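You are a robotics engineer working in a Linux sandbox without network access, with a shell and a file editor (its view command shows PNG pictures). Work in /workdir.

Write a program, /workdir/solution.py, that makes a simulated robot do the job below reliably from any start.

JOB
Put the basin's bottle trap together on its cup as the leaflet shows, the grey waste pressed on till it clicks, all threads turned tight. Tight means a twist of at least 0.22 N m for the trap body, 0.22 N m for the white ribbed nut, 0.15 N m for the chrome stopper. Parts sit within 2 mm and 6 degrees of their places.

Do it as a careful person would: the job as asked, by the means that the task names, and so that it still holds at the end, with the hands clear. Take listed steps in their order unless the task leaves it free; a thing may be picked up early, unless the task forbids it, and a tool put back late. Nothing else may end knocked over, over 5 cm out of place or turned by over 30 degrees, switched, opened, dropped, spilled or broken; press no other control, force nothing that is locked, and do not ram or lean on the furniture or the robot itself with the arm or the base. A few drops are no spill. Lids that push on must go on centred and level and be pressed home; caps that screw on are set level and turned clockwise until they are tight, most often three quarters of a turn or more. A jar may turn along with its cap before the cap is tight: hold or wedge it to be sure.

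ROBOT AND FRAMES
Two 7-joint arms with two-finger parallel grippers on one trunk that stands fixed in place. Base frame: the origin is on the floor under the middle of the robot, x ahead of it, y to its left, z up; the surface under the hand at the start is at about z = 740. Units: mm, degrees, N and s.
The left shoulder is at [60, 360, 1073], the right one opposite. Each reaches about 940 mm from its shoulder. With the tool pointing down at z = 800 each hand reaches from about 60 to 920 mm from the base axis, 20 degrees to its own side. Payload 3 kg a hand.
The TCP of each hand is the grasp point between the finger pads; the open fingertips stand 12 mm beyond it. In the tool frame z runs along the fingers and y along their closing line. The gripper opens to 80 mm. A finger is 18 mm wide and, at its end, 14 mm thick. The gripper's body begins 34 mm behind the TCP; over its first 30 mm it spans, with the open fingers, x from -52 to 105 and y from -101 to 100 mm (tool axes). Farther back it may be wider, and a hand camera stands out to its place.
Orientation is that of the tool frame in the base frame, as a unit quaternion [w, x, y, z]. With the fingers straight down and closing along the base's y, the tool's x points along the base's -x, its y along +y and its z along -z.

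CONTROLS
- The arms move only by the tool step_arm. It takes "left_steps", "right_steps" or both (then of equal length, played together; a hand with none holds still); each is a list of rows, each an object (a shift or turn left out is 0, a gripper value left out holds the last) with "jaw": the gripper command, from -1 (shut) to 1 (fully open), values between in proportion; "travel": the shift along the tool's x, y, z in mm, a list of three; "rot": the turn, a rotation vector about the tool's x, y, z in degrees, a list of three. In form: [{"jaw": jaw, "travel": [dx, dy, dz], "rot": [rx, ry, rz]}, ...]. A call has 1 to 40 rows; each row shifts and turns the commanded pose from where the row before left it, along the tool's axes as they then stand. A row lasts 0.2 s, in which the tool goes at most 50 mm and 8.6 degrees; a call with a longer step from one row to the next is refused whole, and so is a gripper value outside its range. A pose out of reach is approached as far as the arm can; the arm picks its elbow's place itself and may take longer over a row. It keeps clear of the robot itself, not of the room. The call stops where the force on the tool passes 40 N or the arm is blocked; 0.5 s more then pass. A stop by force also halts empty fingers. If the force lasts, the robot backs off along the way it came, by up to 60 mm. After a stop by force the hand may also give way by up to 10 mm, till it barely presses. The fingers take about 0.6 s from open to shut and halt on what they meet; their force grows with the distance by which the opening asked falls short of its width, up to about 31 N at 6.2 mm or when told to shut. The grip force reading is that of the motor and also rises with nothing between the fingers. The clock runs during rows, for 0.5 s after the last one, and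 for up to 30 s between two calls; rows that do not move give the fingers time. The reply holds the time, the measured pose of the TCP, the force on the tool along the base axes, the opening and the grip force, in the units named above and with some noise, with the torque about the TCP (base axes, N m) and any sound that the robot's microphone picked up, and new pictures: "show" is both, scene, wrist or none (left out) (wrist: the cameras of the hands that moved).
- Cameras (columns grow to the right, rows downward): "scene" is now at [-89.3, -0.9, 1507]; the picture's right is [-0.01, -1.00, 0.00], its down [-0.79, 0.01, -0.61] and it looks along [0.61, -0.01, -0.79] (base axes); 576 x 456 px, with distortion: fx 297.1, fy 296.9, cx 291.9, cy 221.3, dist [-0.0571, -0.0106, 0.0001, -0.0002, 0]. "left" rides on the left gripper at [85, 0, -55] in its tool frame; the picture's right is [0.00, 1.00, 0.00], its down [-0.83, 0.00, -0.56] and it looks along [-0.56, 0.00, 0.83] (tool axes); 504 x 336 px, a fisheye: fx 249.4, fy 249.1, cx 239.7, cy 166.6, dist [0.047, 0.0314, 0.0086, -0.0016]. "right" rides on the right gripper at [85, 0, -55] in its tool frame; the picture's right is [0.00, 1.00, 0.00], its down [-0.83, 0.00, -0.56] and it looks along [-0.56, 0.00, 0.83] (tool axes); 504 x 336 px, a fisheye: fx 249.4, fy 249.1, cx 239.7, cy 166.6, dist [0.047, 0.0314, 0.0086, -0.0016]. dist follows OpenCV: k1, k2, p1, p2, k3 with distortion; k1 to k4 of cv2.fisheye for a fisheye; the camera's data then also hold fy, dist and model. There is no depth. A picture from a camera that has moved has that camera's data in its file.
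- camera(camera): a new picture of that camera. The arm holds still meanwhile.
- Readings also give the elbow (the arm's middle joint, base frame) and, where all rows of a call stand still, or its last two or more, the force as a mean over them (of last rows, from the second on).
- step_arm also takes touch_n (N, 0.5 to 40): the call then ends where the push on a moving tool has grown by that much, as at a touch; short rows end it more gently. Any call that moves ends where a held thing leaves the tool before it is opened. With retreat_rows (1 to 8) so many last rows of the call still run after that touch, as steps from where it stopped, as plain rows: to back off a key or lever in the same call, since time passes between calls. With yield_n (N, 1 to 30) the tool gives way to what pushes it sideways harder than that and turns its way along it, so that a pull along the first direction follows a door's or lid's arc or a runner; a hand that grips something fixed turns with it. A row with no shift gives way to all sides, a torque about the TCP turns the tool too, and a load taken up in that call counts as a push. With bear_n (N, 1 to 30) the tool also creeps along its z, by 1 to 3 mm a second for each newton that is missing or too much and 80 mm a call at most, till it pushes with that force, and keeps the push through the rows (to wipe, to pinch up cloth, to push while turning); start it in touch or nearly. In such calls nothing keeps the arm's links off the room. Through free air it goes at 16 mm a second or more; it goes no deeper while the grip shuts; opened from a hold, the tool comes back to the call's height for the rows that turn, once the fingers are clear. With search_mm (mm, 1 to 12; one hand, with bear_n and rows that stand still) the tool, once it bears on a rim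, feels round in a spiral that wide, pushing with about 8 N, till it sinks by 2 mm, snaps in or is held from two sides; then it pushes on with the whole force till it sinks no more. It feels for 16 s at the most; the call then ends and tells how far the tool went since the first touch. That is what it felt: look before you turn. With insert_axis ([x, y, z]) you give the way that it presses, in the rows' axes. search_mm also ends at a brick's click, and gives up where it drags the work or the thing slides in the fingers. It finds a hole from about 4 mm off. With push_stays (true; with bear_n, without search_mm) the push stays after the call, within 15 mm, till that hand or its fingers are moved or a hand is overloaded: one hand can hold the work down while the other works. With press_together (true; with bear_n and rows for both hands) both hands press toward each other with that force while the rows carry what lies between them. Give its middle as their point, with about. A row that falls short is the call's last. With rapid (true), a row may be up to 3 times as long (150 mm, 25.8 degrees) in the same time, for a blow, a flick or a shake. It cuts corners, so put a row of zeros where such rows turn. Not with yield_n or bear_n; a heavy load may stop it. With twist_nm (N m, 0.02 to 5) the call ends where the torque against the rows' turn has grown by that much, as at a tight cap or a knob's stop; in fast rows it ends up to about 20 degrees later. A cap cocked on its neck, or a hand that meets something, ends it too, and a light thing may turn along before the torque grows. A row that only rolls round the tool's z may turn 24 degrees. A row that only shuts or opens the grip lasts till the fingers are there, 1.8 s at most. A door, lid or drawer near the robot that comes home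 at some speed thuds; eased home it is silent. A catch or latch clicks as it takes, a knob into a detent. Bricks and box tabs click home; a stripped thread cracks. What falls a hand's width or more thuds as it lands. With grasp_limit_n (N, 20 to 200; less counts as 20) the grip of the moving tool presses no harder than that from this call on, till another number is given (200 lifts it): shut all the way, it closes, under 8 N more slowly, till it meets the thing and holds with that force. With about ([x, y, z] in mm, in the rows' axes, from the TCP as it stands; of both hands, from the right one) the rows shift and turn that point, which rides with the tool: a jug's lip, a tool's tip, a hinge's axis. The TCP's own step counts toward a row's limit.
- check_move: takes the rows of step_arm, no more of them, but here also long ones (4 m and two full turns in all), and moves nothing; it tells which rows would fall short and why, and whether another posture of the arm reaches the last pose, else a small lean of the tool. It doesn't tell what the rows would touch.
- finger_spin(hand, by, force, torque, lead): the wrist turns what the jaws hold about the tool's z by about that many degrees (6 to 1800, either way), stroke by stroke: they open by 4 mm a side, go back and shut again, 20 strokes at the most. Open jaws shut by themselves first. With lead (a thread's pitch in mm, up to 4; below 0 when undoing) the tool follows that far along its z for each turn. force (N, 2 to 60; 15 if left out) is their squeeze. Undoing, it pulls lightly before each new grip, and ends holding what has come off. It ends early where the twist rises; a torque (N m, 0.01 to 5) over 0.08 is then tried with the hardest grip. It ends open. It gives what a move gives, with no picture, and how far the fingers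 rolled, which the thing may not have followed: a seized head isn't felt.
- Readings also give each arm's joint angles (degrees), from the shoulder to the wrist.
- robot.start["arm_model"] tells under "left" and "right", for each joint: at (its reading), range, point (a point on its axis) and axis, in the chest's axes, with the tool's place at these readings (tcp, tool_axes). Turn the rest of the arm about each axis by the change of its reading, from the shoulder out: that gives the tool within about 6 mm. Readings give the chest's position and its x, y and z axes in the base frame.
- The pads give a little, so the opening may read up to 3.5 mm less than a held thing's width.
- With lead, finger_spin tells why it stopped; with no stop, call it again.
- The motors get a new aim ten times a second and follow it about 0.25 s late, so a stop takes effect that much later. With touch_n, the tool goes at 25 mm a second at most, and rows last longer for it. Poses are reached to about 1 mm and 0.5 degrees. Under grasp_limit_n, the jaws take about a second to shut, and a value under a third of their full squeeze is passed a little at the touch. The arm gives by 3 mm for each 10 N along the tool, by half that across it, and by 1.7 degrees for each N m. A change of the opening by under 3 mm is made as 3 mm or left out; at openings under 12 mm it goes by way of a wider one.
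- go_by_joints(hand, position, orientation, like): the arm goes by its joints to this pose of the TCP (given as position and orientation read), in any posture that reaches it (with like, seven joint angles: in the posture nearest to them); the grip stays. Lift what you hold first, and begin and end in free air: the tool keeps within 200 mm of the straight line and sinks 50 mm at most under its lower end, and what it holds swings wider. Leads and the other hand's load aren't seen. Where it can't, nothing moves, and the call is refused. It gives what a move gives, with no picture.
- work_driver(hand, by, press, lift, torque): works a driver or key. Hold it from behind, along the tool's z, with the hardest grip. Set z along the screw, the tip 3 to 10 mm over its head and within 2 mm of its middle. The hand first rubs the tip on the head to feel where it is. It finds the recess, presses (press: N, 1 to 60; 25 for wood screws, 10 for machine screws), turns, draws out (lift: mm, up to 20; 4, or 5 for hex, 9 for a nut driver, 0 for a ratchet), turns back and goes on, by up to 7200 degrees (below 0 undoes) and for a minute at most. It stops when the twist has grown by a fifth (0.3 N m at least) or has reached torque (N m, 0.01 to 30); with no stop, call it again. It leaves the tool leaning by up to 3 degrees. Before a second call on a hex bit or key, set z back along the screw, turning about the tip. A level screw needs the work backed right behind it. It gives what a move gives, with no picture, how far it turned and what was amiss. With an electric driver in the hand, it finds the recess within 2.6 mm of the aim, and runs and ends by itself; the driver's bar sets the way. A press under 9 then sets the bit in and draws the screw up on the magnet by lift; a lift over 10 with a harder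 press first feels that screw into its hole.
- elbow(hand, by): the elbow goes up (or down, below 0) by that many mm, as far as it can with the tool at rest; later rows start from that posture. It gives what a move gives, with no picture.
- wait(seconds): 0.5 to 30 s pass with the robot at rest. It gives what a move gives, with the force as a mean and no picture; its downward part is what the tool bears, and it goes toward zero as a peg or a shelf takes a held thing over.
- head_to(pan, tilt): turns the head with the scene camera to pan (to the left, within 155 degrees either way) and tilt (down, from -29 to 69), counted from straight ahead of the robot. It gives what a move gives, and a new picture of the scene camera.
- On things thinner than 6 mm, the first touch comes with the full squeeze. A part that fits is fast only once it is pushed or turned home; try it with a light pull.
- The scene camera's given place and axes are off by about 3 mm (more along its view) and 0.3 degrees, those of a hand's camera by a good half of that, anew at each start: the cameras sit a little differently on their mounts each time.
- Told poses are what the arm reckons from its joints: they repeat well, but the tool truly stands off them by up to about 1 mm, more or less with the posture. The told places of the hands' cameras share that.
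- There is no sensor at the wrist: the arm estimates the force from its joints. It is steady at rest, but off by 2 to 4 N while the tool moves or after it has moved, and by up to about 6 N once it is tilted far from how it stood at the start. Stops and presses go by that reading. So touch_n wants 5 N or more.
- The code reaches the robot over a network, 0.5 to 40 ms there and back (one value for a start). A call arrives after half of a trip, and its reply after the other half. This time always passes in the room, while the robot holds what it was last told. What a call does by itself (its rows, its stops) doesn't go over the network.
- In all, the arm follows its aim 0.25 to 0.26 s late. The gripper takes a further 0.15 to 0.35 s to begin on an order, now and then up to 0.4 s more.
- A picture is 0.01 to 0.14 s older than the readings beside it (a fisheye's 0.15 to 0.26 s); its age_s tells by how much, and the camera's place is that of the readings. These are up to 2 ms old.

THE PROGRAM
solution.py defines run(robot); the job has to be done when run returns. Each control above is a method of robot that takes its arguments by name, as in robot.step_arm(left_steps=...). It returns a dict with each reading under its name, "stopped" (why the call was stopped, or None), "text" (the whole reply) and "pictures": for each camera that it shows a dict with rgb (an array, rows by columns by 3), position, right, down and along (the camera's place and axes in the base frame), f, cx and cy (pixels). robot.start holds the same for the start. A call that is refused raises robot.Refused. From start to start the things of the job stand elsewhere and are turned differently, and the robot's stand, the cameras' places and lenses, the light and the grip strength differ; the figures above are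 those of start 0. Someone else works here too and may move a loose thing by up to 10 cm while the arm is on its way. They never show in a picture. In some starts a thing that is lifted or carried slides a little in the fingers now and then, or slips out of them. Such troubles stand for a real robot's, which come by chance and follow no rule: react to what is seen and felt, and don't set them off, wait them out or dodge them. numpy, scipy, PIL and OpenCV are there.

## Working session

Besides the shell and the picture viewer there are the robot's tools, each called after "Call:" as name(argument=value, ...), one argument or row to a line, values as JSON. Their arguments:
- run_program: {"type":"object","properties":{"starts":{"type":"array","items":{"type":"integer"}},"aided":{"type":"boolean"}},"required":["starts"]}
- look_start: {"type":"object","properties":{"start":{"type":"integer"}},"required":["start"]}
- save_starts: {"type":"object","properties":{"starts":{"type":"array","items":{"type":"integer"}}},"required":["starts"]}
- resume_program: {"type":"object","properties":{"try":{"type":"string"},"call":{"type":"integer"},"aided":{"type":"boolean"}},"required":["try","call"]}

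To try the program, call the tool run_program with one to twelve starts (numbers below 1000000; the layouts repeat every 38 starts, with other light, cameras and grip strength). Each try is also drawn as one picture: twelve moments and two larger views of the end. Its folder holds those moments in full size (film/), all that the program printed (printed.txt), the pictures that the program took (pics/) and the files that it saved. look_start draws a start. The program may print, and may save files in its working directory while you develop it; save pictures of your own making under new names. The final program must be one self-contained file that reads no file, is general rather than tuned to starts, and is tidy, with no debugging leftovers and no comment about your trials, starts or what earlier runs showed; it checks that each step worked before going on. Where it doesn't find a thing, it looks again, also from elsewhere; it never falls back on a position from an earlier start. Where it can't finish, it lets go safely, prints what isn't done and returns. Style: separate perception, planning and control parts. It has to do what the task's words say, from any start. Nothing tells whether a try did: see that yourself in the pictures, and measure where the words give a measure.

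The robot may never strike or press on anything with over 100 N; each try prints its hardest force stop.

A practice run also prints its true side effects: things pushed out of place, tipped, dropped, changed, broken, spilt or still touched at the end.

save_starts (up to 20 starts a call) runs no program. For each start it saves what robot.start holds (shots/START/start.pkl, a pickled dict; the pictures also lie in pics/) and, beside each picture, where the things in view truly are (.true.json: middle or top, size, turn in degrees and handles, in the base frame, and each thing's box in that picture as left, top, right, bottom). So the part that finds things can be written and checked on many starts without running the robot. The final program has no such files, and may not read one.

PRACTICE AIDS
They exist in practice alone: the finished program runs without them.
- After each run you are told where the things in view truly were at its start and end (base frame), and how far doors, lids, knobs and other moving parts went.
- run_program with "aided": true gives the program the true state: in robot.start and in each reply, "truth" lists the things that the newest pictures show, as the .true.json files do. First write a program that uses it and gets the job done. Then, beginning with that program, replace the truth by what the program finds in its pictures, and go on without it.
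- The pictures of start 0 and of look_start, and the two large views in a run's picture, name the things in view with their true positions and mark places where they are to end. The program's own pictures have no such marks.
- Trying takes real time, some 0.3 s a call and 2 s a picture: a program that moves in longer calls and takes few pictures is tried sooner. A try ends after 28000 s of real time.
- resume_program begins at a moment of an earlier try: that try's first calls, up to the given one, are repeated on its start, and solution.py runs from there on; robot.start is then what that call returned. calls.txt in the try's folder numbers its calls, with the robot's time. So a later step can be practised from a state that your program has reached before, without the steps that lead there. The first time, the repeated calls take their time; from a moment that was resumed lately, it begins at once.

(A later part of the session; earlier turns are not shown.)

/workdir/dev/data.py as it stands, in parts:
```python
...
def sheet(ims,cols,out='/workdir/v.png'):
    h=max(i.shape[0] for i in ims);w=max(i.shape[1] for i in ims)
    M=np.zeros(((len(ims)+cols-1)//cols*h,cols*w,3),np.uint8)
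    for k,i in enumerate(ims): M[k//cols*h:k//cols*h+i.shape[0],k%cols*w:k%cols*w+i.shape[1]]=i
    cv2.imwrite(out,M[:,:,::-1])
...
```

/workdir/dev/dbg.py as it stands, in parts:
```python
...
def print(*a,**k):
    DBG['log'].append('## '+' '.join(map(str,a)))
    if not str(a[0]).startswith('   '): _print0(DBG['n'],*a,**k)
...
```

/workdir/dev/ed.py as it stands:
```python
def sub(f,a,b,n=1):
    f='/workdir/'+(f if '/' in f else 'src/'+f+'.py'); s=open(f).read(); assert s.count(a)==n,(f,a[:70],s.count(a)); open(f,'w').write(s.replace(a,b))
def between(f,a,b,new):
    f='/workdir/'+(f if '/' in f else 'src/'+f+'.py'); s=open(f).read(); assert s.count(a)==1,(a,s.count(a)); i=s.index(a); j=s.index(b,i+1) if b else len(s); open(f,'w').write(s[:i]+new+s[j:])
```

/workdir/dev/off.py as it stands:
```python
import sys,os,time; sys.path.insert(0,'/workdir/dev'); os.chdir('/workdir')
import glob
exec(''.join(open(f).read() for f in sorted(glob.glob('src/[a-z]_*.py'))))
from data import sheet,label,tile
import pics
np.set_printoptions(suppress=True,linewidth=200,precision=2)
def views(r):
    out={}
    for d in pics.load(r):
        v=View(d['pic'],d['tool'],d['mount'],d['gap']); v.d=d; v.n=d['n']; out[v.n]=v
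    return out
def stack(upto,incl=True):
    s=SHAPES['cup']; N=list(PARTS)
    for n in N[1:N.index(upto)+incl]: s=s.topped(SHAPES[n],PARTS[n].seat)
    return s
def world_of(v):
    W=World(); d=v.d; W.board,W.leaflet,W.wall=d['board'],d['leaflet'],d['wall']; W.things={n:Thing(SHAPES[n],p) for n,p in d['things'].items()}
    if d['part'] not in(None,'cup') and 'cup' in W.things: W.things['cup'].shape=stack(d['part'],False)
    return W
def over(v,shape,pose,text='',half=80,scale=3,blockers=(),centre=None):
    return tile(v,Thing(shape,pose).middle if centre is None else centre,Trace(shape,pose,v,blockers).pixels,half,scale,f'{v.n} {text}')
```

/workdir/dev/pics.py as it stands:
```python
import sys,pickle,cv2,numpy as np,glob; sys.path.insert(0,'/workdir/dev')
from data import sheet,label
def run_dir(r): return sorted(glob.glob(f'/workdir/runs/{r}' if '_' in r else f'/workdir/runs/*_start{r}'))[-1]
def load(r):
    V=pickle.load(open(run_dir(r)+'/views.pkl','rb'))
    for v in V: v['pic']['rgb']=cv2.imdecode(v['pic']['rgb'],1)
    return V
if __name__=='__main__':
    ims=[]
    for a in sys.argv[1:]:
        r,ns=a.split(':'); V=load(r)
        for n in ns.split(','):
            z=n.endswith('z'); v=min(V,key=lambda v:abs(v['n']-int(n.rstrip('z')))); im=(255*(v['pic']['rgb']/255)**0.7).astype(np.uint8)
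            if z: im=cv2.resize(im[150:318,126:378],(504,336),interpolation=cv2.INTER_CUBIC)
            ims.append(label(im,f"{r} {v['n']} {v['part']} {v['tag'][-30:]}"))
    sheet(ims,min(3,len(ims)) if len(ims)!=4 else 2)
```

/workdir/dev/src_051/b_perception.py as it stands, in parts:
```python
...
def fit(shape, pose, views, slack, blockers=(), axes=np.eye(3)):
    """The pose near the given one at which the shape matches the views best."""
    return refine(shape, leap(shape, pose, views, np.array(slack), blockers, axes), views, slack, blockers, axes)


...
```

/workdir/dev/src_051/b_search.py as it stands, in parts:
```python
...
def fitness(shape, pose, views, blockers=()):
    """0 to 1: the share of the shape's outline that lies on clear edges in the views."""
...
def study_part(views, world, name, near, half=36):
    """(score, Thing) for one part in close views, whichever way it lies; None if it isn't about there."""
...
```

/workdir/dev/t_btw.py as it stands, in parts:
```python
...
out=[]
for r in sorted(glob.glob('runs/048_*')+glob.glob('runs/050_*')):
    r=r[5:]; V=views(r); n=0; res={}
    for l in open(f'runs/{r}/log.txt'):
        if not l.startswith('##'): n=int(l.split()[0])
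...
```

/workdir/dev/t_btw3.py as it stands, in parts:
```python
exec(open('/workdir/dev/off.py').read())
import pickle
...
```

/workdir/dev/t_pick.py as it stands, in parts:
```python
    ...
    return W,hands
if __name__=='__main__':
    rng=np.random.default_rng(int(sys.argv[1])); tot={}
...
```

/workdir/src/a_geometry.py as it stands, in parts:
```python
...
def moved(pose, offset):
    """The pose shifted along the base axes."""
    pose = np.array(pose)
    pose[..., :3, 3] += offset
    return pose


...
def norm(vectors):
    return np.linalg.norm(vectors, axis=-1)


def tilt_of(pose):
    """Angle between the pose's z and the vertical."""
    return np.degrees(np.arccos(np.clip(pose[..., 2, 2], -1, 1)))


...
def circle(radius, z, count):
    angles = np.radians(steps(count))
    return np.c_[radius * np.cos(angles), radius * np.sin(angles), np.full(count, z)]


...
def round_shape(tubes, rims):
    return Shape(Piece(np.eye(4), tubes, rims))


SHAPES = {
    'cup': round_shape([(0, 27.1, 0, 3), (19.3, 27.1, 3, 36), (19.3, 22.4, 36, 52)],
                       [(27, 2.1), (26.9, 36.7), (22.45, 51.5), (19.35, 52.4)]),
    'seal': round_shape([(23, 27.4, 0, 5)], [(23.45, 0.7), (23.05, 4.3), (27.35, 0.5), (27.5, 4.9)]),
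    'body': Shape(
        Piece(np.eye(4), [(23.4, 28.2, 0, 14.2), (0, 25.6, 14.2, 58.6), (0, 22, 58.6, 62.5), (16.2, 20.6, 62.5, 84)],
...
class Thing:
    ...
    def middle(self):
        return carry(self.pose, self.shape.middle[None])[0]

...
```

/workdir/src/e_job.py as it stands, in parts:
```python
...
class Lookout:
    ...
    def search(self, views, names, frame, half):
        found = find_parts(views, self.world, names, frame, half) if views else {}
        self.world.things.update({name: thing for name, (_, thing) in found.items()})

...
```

Call:
run_program(
  starts=[0,7,12,18,2,6],
  aided=true,
)

```text
start 0: the program ran to its end; ended at 931 s after 505 calls; force stops 0; side effects: none; picture: runs/052_start0/film.png
truly, at the start (base frame, mm): trap cup middle [539.0, -2.0, 776.0], turned -110.0 degrees; red seal middle [440.0, 163.0, 760.0], turned -84.0 degrees; chrome pipe middle [354.0, 48.0, 786.0], turned 3.0 degrees; blue washer middle [464.0, -305.0, 754.0], turned 38.0 degrees; black gasket middle [619.0, -231.0, 761.0], turned -84.0 degrees; chrome strainer middle [579.0, 98.0, 756.0], turned 99.0 degrees; trap body middle [421.0, 367.0, 767.0], turned 9.0 degrees; white ribbed nut middle [466.0, 247.0, 761.0], turned -176.0 degrees; grey waste middle [638.0, -52.0, 775.0], turned -110.0 degrees; chrome stopper middle [529.0, -144.0, 762.0], turned 76.0 degrees; trap leaflet middle [854.0, -34.0, 873.0], turned -85.0 degrees; trap parts board middle [524.0, 21.0, 749.0], turned -84.0 degrees
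truly, at the end (base frame, mm): trap cup middle [439.0, -30.0, 776.0], turned -112.0 degrees; red seal middle [440.0, 163.0, 760.0], turned -84.0 degrees; chrome pipe middle [354.0, 48.0, 786.0], turned 3.0 degrees; blue washer middle [464.0, -305.0, 754.0], turned 38.0 degrees; black gasket middle [619.0, -231.0, 761.0], turned -84.0 degrees; chrome strainer middle [559.0, 43.0, 756.0], turned 0.0 degrees; trap body middle [421.0, 367.0, 767.0], turned 9.0 degrees; white ribbed nut middle [618.0, 155.0, 761.0], turned 115.0 degrees; grey waste middle [638.0, -52.0, 775.0], turned -110.0 degrees; chrome stopper middle [534.0, -141.0, 762.0], turned 122.0 degrees
502 The trap is put together.
calls 505 pictures 88 cpu 101

start 7: the program ran to its end; ended at 927 s after 485 calls; force stops 0; side effects: none; picture: runs/052_start7/film.png
truly, at the start (base frame, mm): trap cup middle [659.0, -43.0, 776.0], turned 99.0 degrees; red seal middle [604.0, 65.0, 760.0], turned -91.0 degrees; chrome pipe middle [632.0, -239.0, 796.0], turned -38.0 degrees; blue washer middle [730.0, -45.0, 754.0], turned 66.0 degrees; black gasket middle [736.0, -347.0, 761.0], turned -91.0 degrees; chrome strainer middle [827.0, -280.0, 747.0], turned 143.0 degrees; trap body middle [641.0, 236.0, 774.0], turned -29.0 degrees; white ribbed nut middle [526.0, 75.0, 759.0], turned -91.0 degrees; grey waste middle [558.0, -378.0, 775.0], turned -87.0 degrees; chrome stopper middle [570.0, -200.0, 762.0], turned 30.0 degrees
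truly, at the end (base frame, mm): trap cup middle [582.0, -66.0, 776.0], turned 91.0 degrees; red seal middle [604.0, 65.0, 760.0], turned -91.0 degrees; chrome pipe middle [632.0, -239.0, 796.0], turned -38.0 degrees; blue washer middle [730.0, -45.0, 754.0], turned 66.0 degrees; black gasket middle [736.0, -347.0, 761.0], turned -91.0 degrees; chrome strainer middle [776.0, -241.0, 756.0], turned 164.0 degrees; trap body middle [641.0, 236.0, 774.0], turned -29.0 degrees; white ribbed nut middle [710.0, 40.0, 761.0], turned 160.0 degrees; grey waste middle [558.0, -378.0, 775.0], turned -87.0 degrees; chrome stopper middle [771.0, -142.0, 762.0], turned -65.0 degrees
104 While stopper _drop the fingers shut to 28 mm on the chrome stopper
116 While stopper _drop the fingers shut to 28 mm on the chrome stopper
128 While stopper _drop the fingers shut to 20 mm on the chrome stopper
482 The trap is put together.
calls 485 pictures 85 cpu 115

start 12: the program ran to its end; ended at 1058 s after 565 calls; force stops 0; side effects: none; picture: runs/052_start12/film.png
truly, at the start (base frame, mm): trap cup middle [550.0, 117.0, 776.0], turned 42.0 degrees; red seal middle [456.0, 295.0, 760.0], turned -80.0 degrees; chrome pipe middle [551.0, -168.0, 796.0], turned -117.0 degrees; blue washer middle [436.0, 55.0, 754.0], turned 78.0 degrees; black gasket middle [663.0, -86.0, 761.0], turned -80.0 degrees; chrome strainer middle [650.0, 21.0, 756.0], turned -27.0 degrees; trap body middle [561.0, 499.0, 771.0], turned 48.0 degrees; white ribbed nut middle [597.0, 270.0, 761.0], turned -179.0 degrees; grey waste middle [470.0, -92.0, 775.0], turned -112.0 degrees; chrome stopper middle [424.0, 172.0, 762.0], turned -132.0 degrees; trap parts board middle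 [550.0, 159.0, 749.0], turned -80.0 degrees; trap leaflet middle [887.0, 166.0, 873.0], turned -67.0 degrees
truly, at the end (base frame, mm): trap cup middle [543.0, 137.0, 776.0], turned 36.0 degrees; red seal middle [456.0, 295.0, 760.0], turned -80.0 degrees; chrome pipe middle [551.0, -168.0, 796.0], turned -117.0 degrees; blue washer middle [436.0, 55.0, 754.0], turned 78.0 degrees; black gasket middle [663.0, -86.0, 761.0], turned -80.0 degrees; chrome strainer middle [577.0, 8.0, 756.0], turned -88.0 degrees; trap body middle [561.0, 499.0, 771.0], turned 48.0 degrees; white ribbed nut middle [680.0, 24.0, 761.0], turned 179.0 degrees; grey waste middle [470.0, -92.0, 775.0], turned -112.0 degrees; chrome stopper middle [660.0, 122.0, 762.0], turned 2.0 degrees
149 While stopper _drop the chrome stopper no longer lies as it did
162 While stopper _drop the chrome stopper no longer lies as it did
211 While stopper <lambda> the chrome stopper no longer lies as it did
227 While stopper <lambda> the fingers shut to 29 mm on the chrome stopper
381 While strainer _drop the chrome strainer no longer lies as it did
389 While strainer _drop the chrome strainer no longer lies as it did
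562 The trap is put together.
calls 565 pictures 104 cpu 108

start 18: the program ran to its end; ended at 877 s after 469 calls; force stops 0; side effects: none; picture: runs/052_start18/film.png
truly, at the start (base frame, mm): trap cup middle [630.0, 103.0, 776.0], turned -154.0 degrees; red seal middle [537.0, 177.0, 760.0], turned -90.0 degrees; chrome pipe middle [731.0, -165.0, 796.0], turned 159.0 degrees; blue washer middle [686.0, -68.0, 754.0], turned 12.0 degrees; black gasket middle [677.0, -233.0, 761.0], turned -90.0 degrees; chrome strainer middle [627.0, 191.0, 756.0], turned 51.0 degrees; trap body middle [527.0, 348.0, 774.0], turned 152.0 degrees; white ribbed nut middle [487.0, 49.0, 761.0], turned -69.0 degrees; grey waste middle [524.0, -203.0, 775.0], turned 89.0 degrees; chrome stopper middle [729.0, 274.0, 762.0], turned -37.0 degrees; trap parts board middle [607.0, 27.0, 749.0], turned -90.0 degrees
truly, at the end (base frame, mm): trap cup middle [657.0, 69.0, 776.0], turned -152.0 degrees; red seal middle [537.0, 177.0, 760.0], turned -90.0 degrees; chrome pipe middle [731.0, -165.0, 796.0], turned 159.0 degrees; blue washer middle [686.0, -68.0, 754.0], turned 12.0 degrees; black gasket middle [677.0, -233.0, 761.0], turned -90.0 degrees; chrome strainer middle [608.0, -123.0, 756.0], turned 19.0 degrees; trap body middle [527.0, 348.0, 774.0], turned 152.0 degrees; white ribbed nut middle [680.0, 191.0, 761.0], turned 8.0 degrees; grey waste middle [524.0, -203.0, 775.0], turned 89.0 degrees; chrome stopper middle [601.0, -24.0, 762.0], turned -21.0 degrees
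55 While stopper _flip the chrome stopper no longer lies as it did
466 The trap is put together.
calls 469 pictures 85 cpu 95

start 2: the program ran to its end; ended at 919 s after 487 calls; force stops 0; side effects: none; picture: runs/052_start2/film.png
truly, at the start (base frame, mm): trap cup middle [675.0, 121.0, 776.0], turned 145.0 degrees; red seal middle [575.0, 238.0, 760.0], turned -82.0 degrees; chrome pipe middle [537.0, 17.0, 796.0], turned 50.0 degrees; blue washer middle [578.0, -99.0, 754.0], turned -128.0 degrees; black gasket middle [768.0, -150.0, 761.0], turned -82.0 degrees; chrome strainer middle [766.0, 195.0, 756.0], turned -151.0 degrees; trap body middle [794.0, 311.0, 771.0], turned 41.0 degrees; white ribbed nut middle [526.0, 392.0, 761.0], turned -169.0 degrees; grey waste middle [792.0, -62.0, 775.0], turned -78.0 degrees; chrome stopper middle [499.0, 137.0, 752.0], turned 3.0 degrees; trap parts board middle [664.0, 99.0, 749.0], turned -82.0 degrees
truly, at the end (base frame, mm): trap cup middle [641.0, 55.0, 776.0], turned 139.0 degrees; red seal middle [575.0, 238.0, 760.0], turned -82.0 degrees; chrome pipe middle [537.0, 17.0, 796.0], turned 50.0 degrees; blue washer middle [578.0, -99.0, 754.0], turned -128.0 degrees; black gasket middle [768.0, -150.0, 761.0], turned -82.0 degrees; chrome strainer middle [773.0, 102.0, 756.0], turned 144.0 degrees; trap body middle [794.0, 311.0, 771.0], turned 41.0 degrees; white ribbed nut middle [689.0, 195.0, 761.0], turned -21.0 degrees; grey waste middle [792.0, -62.0, 775.0], turned -78.0 degrees; chrome stopper middle [680.0, -60.0, 762.0], turned -120.0 degrees
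102 While stopper _drop the fingers shut to 20 mm on the chrome stopper
484 The trap is put together.
calls 487 pictures 81 cpu 92

start 6: the program ran to its end; ended at 820 s after 447 calls; force stops 0; side effects: none; picture: runs/052_start6/film.png
truly, at the start (base frame, mm): trap cup middle [641.0, 31.0, 776.0], turned 13.0 degrees; red seal middle [640.0, 172.0, 760.0], turned -89.0 degrees; chrome pipe middle [819.0, 146.0, 796.0], turned 53.0 degrees; blue washer middle [875.0, -272.0, 750.0], turned -170.0 degrees; black gasket middle [790.0, -234.0, 761.0], turned -89.0 degrees; chrome strainer middle [785.0, 328.0, 756.0], turned -97.0 degrees; trap body middle [866.0, 58.0, 768.0], turned -160.0 degrees; white ribbed nut middle [640.0, 337.0, 761.0], turned 68.0 degrees; grey waste middle [587.0, -200.0, 775.0], turned -28.0 degrees; chrome stopper middle [668.0, -183.0, 762.0], turned 48.0 degrees; trap parts board middle [713.0, 24.0, 749.0], turned -89.0 degrees; trap leaflet middle [1035.0, 184.0, 873.0], turned -88.0 degrees
truly, at the end (base frame, mm): trap cup middle [684.0, 5.0, 776.0], turned 8.0 degrees; red seal middle [640.0, 172.0, 760.0], turned -89.0 degrees; chrome pipe middle [819.0, 146.0, 796.0], turned 53.0 degrees; blue washer middle [875.0, -272.0, 750.0], turned -170.0 degrees; black gasket middle [790.0, -234.0, 761.0], turned -89.0 degrees; chrome strainer middle [747.0, 224.0, 756.0], turned -103.0 degrees; trap body middle [866.0, 58.0, 768.0], turned -160.0 degrees; white ribbed nut middle [750.0, 85.0, 761.0], turned -51.0 degrees; grey waste middle [587.0, -200.0, 775.0], turned -28.0 degrees; chrome stopper middle [749.0, -98.0, 762.0], turned 155.0 degrees
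444 The trap is put together.
calls 447 pictures 74 cpu 92
```

```bash
cd /workdir; cat > dev/study.py <<'E'
import sys,re,glob
for pat in sys.argv[1:]:
  for f in sorted(glob.glob(f'/workdir/runs/{pat}*/log.txt')):
    L=open(f).read().split('\n'); out=[]
    for i,l in enumerate(L):
        if l.startswith('## study'):
            p=next(x for x in L[i::-1] if not x.startswith('##')); m=re.search(r'\|(\w+) \[(-?\d+), (-?\d+)\] z\[.*?\] t(\d+)',p); a=[float(x) for x in re.findall(r'-?\d+\.?\d*',l)]
            if m and a: out.append(f"{p.split()[0]}:{m[1][:3]} {m[4]}/{a[4]:.0f} s{a[0]} d{((a[1]-int(m[2]))**2+(a[2]-int(m[3]))**2)**.5:.0f}")
            else: out.append('none')
        elif 'DROPPED' in l: out.append('DROP'+l.split()[-1])
        elif l.startswith('## While'): out.append('!!'+('lies' if 'lies' in l else l[-40:-18]))
        elif 'plan_detour' in l: out.append('detour')
    print(f.split('/')[-2],' | '.join(out))
E
python dev/study.py 052
```

```text
052_start0 25:cup 0/0 s0.59 d0 | 51:sto 0/0 s0.68 d1 | 93:sto 180/56 s0.38 d2 | 117:sto 171/180 s0.33 d0 | DROP200 | 160:sto 171/56 s0.2 d12 | 169:sto 171/180 s0.34 d2 | DROP120 | 211:sto 56/56 s0.51 d1 | 232:sto 0/0 s0.74 d0 | 253:str 0/0 s0.45 d1 | 295:str 180/180 s0.55 d1 | DROP200 | 336:str 0/0 s0.54 d1 | DROP120 | 358:str 0/0 s0.56 d0 | 379:nut 0/0 s0.73 d1 | 421:nut 180/180 s0.58 d0 | DROP200 | 463:nut 0/0 s0.71 d0 | DROP120 | 485:nut 0/0 s0.67 d1
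052_start12 25:cup 0/0 s0.59 d0 | 51:sto 0/0 s0.55 d1 | 96:sto 171/180 s0.36 d0 | DROP200 | 136:sto 171/56 s0.16 d17 | 145:sto 171/56 s0.36 d1 | !!lies | 154:sto 171/56 s0.33 d2 | !!lies | 167:sto 171/180 s0.4 d0 | DROP120 | 208:sto 144/56 s0.27 d5 | !!lies | 216:sto 144/180 s0.29 d1 | !!gers shut to 29 mm on  | 233:sto 150/56 s0.3 d1 | 255:sto 171/180 s0.36 d1 | 295:str 0/0 s0.52 d1 | 337:str 180/180 s0.61 d0 | DROP200 | 378:str 0/0 s0.56 d0 | !!lies | 386:str 0/31 s0.3 d19 | !!lies | 394:str 0/0 s0.57 d1 | DROP120 | 416:str 0/0 s0.53 d0 | 438:nut 0/0 s0.62 d0 | 483:nut 180/180 s0.48 d0 | DROP200 | 524:nut 0/0 s0.54 d1 | DROP120 | 546:nut 0/0 s0.6 d2
052_start18 25:cup 0/0 s0.6 d1 | 51:sto 0/0 s0.63 d1 | !!lies | 60:sto 0/38 s0.05 d130 | 69:sto 0/0 s0.66 d0 | 110:sto 171/180 s0.38 d0 | DROP200 | 150:sto 56/56 s0.43 d1 | 171:sto 0/0 s0.66 d1 | DROP120 | 193:sto 0/0 s0.59 d0 | 215:str 0/0 s0.5 d1 | 257:str 180/180 s0.42 d1 | DROP200 | 299:str 0/0 s0.58 d1 | DROP120 | 322:str 0/0 s0.57 d1 | 344:nut 0/0 s0.68 d1 | 385:nut 180/180 s0.48 d1 | DROP200 | 427:nut 0/0 s0.7 d1 | DROP120 | 449:nut 0/0 s0.65 d1
052_start2 26:cup 0/0 s0.62 d1 | 53:sto 0/0 s0.57 d1 | 95:sto 171/56 s0.4 d1 | !!gers shut to 20 mm on  | 108:sto 171/180 s0.36 d1 | DROP200 | 149:sto 171/180 s0.33 d2 | DROP120 | 191:sto 171/180 s0.38 d3 | 231:str 0/1 s0.56 d1 | 273:str 180/179 s0.5 d0 | DROP200 | 315:str 0/0 s0.63 d1 | DROP120 | 338:str 0/0 s0.59 d1 | 360:nut 0/0 s0.7 d1 | 403:nut 180/180 s0.54 d1 | DROP200 | 445:nut 0/0 s0.65 d1 | DROP120 | 467:nut 0/0 s0.68 d1
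052_start6 26:cup 0/0 s0.57 d0 | 53:sto 0/0 s0.66 d1 | 99:sto 171/180 s0.35 d0 | DROP200 | 141:sto 0/0 s0.72 d1 | DROP120 | 163:sto 0/0 s0.71 d0 | 189:str 0/0 s0.47 d0 | 231:str 180/178 s0.47 d0 | DROP200 | 273:str 0/0 s0.56 d0 | DROP120 | 295:str 0/0 s0.63 d0 | 317:nut 0/0 s0.69 d0 | 359:nut 180/180 s0.46 d1 | DROP200 | 402:nut 0/0 s0.7 d1 | DROP120 | 426:nut 0/0 s0.69 d1
052_start7 26:cup 0/0 s0.55 d0 | 52:sto 0/0 s0.65 d0 | detour | detour | 97:sto 171/56 s0.33 d1 | !!gers shut to 28 mm on  | 110:sto 171/56 s0.32 d2 | !!gers shut to 28 mm on  | 122:sto 171/56 s0.32 d1 | !!gers shut to 20 mm on  | 134:sto 171/180 s0.33 d0 | DROP120 | 176:sto 171/0 s0.17 d18 | 185:sto 171/180 s0.4 d1 | 226:str 3/3 s0.51 d1 | 269:str 180/180 s0.5 d0 | detour | detour | DROP200 | 314:str 0/0 s0.56 d0 | DROP120 | 336:str 0/0 s0.59 d1 | 357:nut 20/19 s0.69 d1 | 399:nut 180/180 s0.51 d1 | detour | detour | DROP200 | 443:nut 0/0 s0.7 d1 | DROP120 | 465:nut 0/0 s0.7 d1
```

```bash
cd /workdir && export OMP_NUM_THREADS=1 OPENBLAS_NUM_THREADS=1 && PYTHONPATH=dev python - <<'E'
from ed import sub, between
sub('a_geometry',"'stopper': (0, 56, 180)","'stopper': (0, 56, 171)")
E
cat > dev/t_sto.py <<'E'
exec(open('/workdir/dev/off.py').read())
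import pickle
def cases(pat,name):
    out=[]
    for r in sorted(glob.glob(f'runs/{pat}_*')):
        r=r[5:]; V=views(r); ns=sorted(V); n=0
        for l in open(f'runs/{r}/log.txt'):
            if not l.startswith('##'): n=int(l.split()[0])
            elif l.startswith('## study') and V[n].d['part']==name:
                i=ns.index(n); t=V[n].d['truth'][name]; nx=V[ns[i+1]] if i+1<len(ns) and V[ns[i+1]].d['tag'].endswith('pick') else None
                out.append((r,n,[V[ns[i-1]],V[n]],t,nx))
    return out
if __name__=='__main__':
  ims=[]; res=[]
  for r,n,vs,t,nx in cases('052','stopper'):
    W=world_of(vs[1]); near=W.things['stopper'].middle
    if t['tilt']<20 or norm(near[:2]-t['centre'][:2])>36: continue
    s,T=study_part(vs,W,'stopper',near); res.append(f"{t['tilt']:.0f}/{tilt_of(T.pose):.0f} s{s:.2f}")
    if len(ims)<12 and t['tilt']>100 and n%2: ims+=[over(v,T.shape,T.pose,res[-1],half=36,scale=4) for v in vs]
  print(' | '.join(res)); sheet(ims,4)
E
python dev/t_sto.py
```

```text
180/171 s0.43 | 171/171 s0.48 | 171/171 s0.42 | 56/56 s0.51 | 171/171 s0.40 | 171/171 s0.36 | 171/171 s0.39 | 171/171 s0.40 | 144/171 s0.30 | 150/154 s0.35 | 171/171 s0.40 | 171/171 s0.43 | 56/56 s0.43 | 171/171 s0.41 | 171/171 s0.45 | 171/171 s0.38 | 171/171 s0.36 | 171/171 s0.38 | 171/171 s0.40 | 171/171 s0.43 | 171/171 s0.36
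```

View /workdir/v.png

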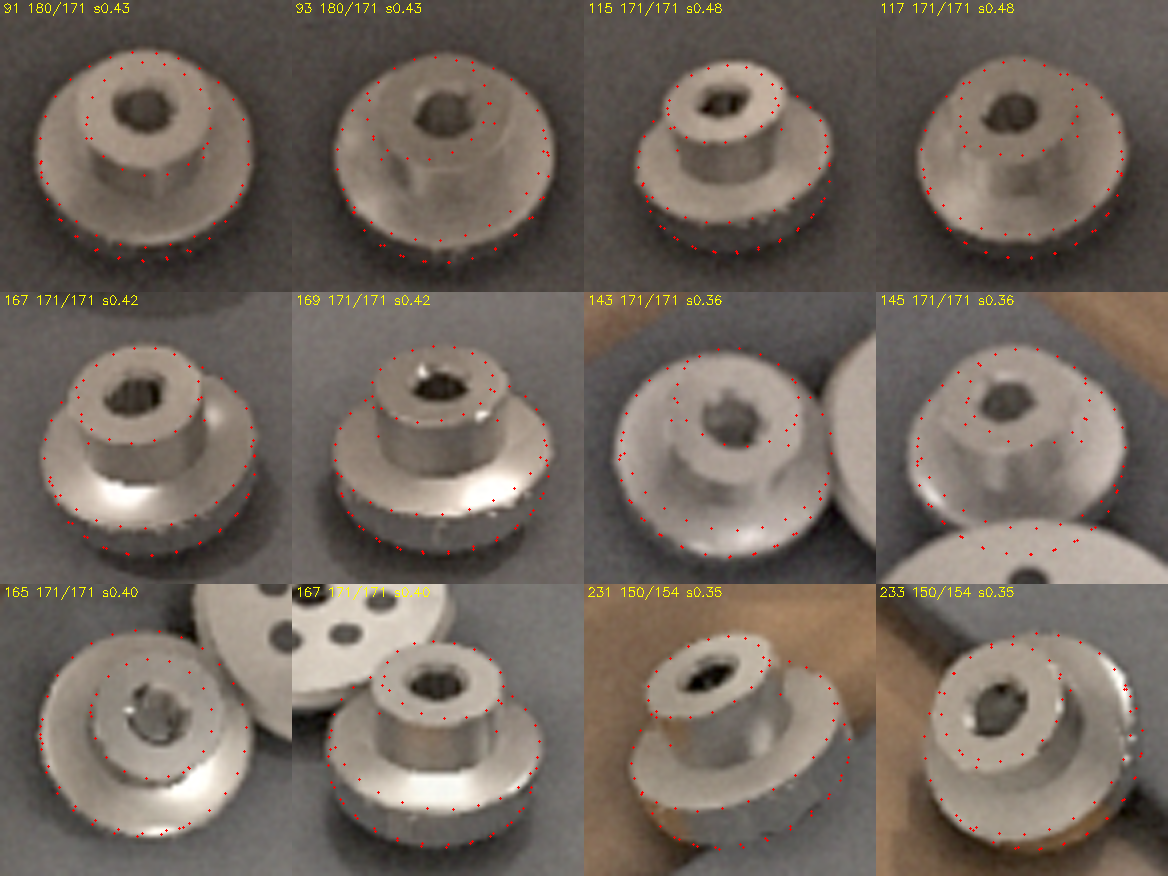

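```bash
cd /workdir && export OMP_NUM_THREADS=1 OPENBLAS_NUM_THREADS=1 && PYTHONPATH=dev python - <<'E'
from ed import sub, between
sub('a_geometry',"[(9.85, 0.2), (17.9, 12.4)","[(4.2, 0.2), (9.95, 0.2), (17.9, 12.4)")
E
python dev/t_sto.py; cat > /tmp/a.py <<'E'
__name__='x'; exec(open('/workdir/dev/t_sto.py').read())
R=[]; ims=[]
for r in sorted(glob.glob('runs/05[012]_*')+glob.glob('runs/048_*')):
    r=r[5:]; V=views(r); ns=sorted(V)
    for i,n in enumerate(ns):
        v=V[n]; name=v.d['part']
        if v.d['tag'].endswith('pick') and v.d['load'] is None:
            vs=[V[ns[i-2]],V[ns[i-1]]]; T=Thing(SHAPES[name],v.d['things'][name])
            pose=fit(T.shape,T.pose,vs+[v],(2,2,.3,0,0,0)); a,b=fitness(T.shape,pose,[v]),fitness(T.shape,pose,vs)
            d=norm(np.subtract(v.d['truth'][name]['centre'],vs[1].d['truth'][name]['centre']))
            gone=max(fitness(T.shape,fit(T.shape,moved(T.pose,o),[v],(1,1,.3,0,0,0)),[v]) for o in circle(25,0,3))
            R.append((a/b,a,d,gone,r,n,name,over(v,T.shape,pose,f'{r[4:]} {a:.2f}/{b:.2f} d{d:.0f}',half=72,scale=2)))
R.sort(key=lambda x:x[0]); print(len(R)); print(' | '.join(f'{x[6]} {x[0]:.2f} a{x[1]:.2f} d{x[2]:.0f}' for x in R[:26])); print(np.percentile([x[3] for x in R],[50,90,99]))
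sheet([x[-1] for x in R[:15]],5)
E
python /tmp/a.py
```

```text
180/171 s0.42 | 171/171 s0.48 | 171/171 s0.42 | 56/56 s0.51 | 171/171 s0.38 | 171/56 s0.36 | 171/171 s0.39 | 171/171 s0.39 | 144/171 s0.28 | 150/152 s0.35 | 171/171 s0.39 | 171/171 s0.43 | 56/56 s0.43 | 171/171 s0.41 | 171/171 s0.45 | 171/171 s0.38 | 171/171 s0.36 | 171/171 s0.39 | 171/171 s0.41 | 171/171 s0.42 | 171/171 s0.34
479
stopper 0.04 a0.02 d53 | cup 0.05 a0.03 d97 | stopper 0.06 a0.04 d97 | cup 0.07 a0.06 d75 | strainer 0.09 a0.06 d78 | nut 0.18 a0.16 d44 | stopper 0.33 a0.14 d0 | washer 0.34 a0.26 d0 | stopper 0.43 a0.20 d0 | stopper 0.44 a0.18 d0 | stopper 0.44 a0.19 d0 | strainer 0.48 a0.14 d0 | stopper 0.50 a0.23 d0 | stopper 0.52 a0.23 d0 | stopper 0.58 a0.44 d0 | stopper 0.60 a0.43 d0 | strainer 0.65 a0.47 d0 | pipe 0.71 a0.39 d0 | body 0.73 a0.44 d0 | gasket 0.73 a0.44 d0 | stopper 0.73 a0.34 d0 | stopper 0.74 a0.35 d0 | stopper 0.74 a0.39 d0 | body 0.74 a0.49 d0 | stopper 0.75 a0.21 d0 | stopper 0.75 a0.32 d0
[0.15 0.2  0.26]
```

View /workdir/v.png

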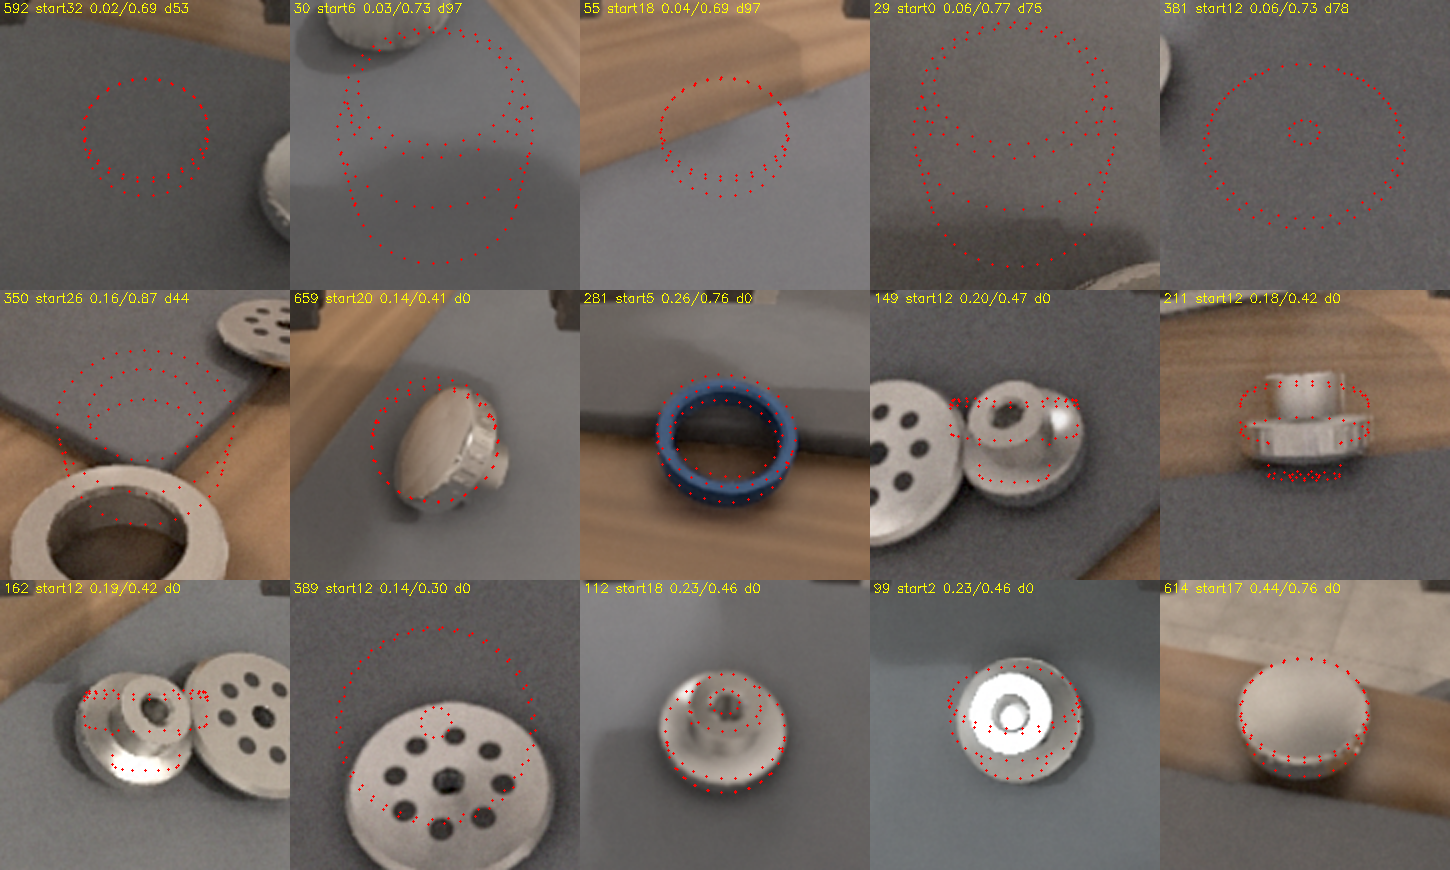

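```bash
cd /workdir && export OMP_NUM_THREADS=1 OPENBLAS_NUM_THREADS=1 && cat > /tmp/a.py <<'E'
__name__='x'; exec(open('/workdir/dev/t_sto.py').read())
C=[]
for r,n,vs,t,nx in cases('052','stopper'):
    W=world_of(vs[1]); near=W.things['stopper'].middle
    if t['tilt']<100 or norm(near[:2]-t['centre'][:2])>36 or nx is None: continue
    s,T=study_part(vs+[nx],W,'stopper',np.array(t['centre'],float)); print(f"{t['tilt']:.0f}/{tilt_of(T.pose):.0f} s{s:.2f}",end=' | ')
    if tilt_of(T.pose)>100: C.append([vs+[nx],T.pose])
tubes=SHAPES['stopper'].pieces[0].tubes; rims=[list(x) for x in SHAPES['stopper'].pieces[0].rims]+[[10,12.4]]
for it in range(2):
    S=round_shape(tubes,rims[:5])
    for c in C: c[1]=fit(S,c[1],c[0],(2,2,1,6,6,0))
    print('\nfit',np.mean([fitness(S,p,v) for v,p in C]),[round(tilt_of(p)) for v,p in C], np.round([Thing(S,p).middle[2] for v,p in C],1))
    for k in (0,1,2,3,5):
        best=[]
        for dr in np.arange(-.9,1,.3):
            for dz in np.arange(-1.5,1.6,.5):
                O=round_shape([(a,b-1,c+1.6,d-1.6) for a,b,c,d in tubes[:2]],[(rims[k][0]+dr,rims[k][1]+dz)])
                best.append((np.mean([fitness(O,p,v) for v,p in C]),rims[k][0]+dr,rims[k][1]+dz))
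        print(k,rims[k],np.round(max(best),2)); rims[k]=list(max(best)[1:]) if k<2 else rims[k]
E
python /tmp/a.py
```

```text
180/171 s0.38 | 171/171 s0.45 | 171/171 s0.40 | 171/171 s0.40 | 171/171 s0.35 | 171/171 s0.35 | 171/171 s0.40 | 144/171 s0.27 | 150/153 s0.35 | 171/171 s0.41 | 171/171 s0.38 | 171/171 s0.44 | 171/171 s0.47 | 171/171 s0.35 | 171/171 s0.38 | 171/171 s0.39 | 171/171 s0.39 | 171/171 s0.41 | 171/171 s0.36 | 
fit 0.5511420522243501 [174, 170, 175, 172, 174, 171, 176, 174, 151, 168, 170, 167, 170, 177, 170, 168, 169, 168, 175] [762.9 762.9 762.5 762.2 763.3 762.4 762.7 752.8 756.6 762.8 763.  763.3 763.3 762.7 763.2 763.  762.9 763.2 762.6]
0 [4.2, 0.2] [0.5 4.2 0.7]
1 [9.95, 0.2] [ 0.48 10.25 -0.3 ]
2 [17.9, 12.4] [ 0.62 18.2  12.9 ]
3 [18.15, 20.8] [ 0.5  18.15 20.8 ]
5 [10, 12.4] [ 0.42 10.6  11.4 ]

fit 0.5744477612742042 [176, 170, 174, 172, 174, 171, 176, 169, 151, 168, 170, 168, 172, 177, 168, 168, 169, 168, 175] [762.5 762.7 762.1 762.  763.3 762.2 762.5 752.5 756.3 762.7 762.6 763.1 762.8 762.4 762.7 762.6 762.5 763.1 762.2]
0 [np.float64(4.2), np.float64(0.7)] [0.55 4.2  0.7 ]
1 [np.float64(10.249999999999998), np.float64(-0.3)] [ 0.54 10.55 -0.3 ]
2 [17.9, 12.4] [ 0.63 18.2  12.9 ]
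3 [18.15, 20.8] [ 0.5  17.85 21.3 ]
5 [10, 12.4] [ 0.43 10.6  11.4 ]
```

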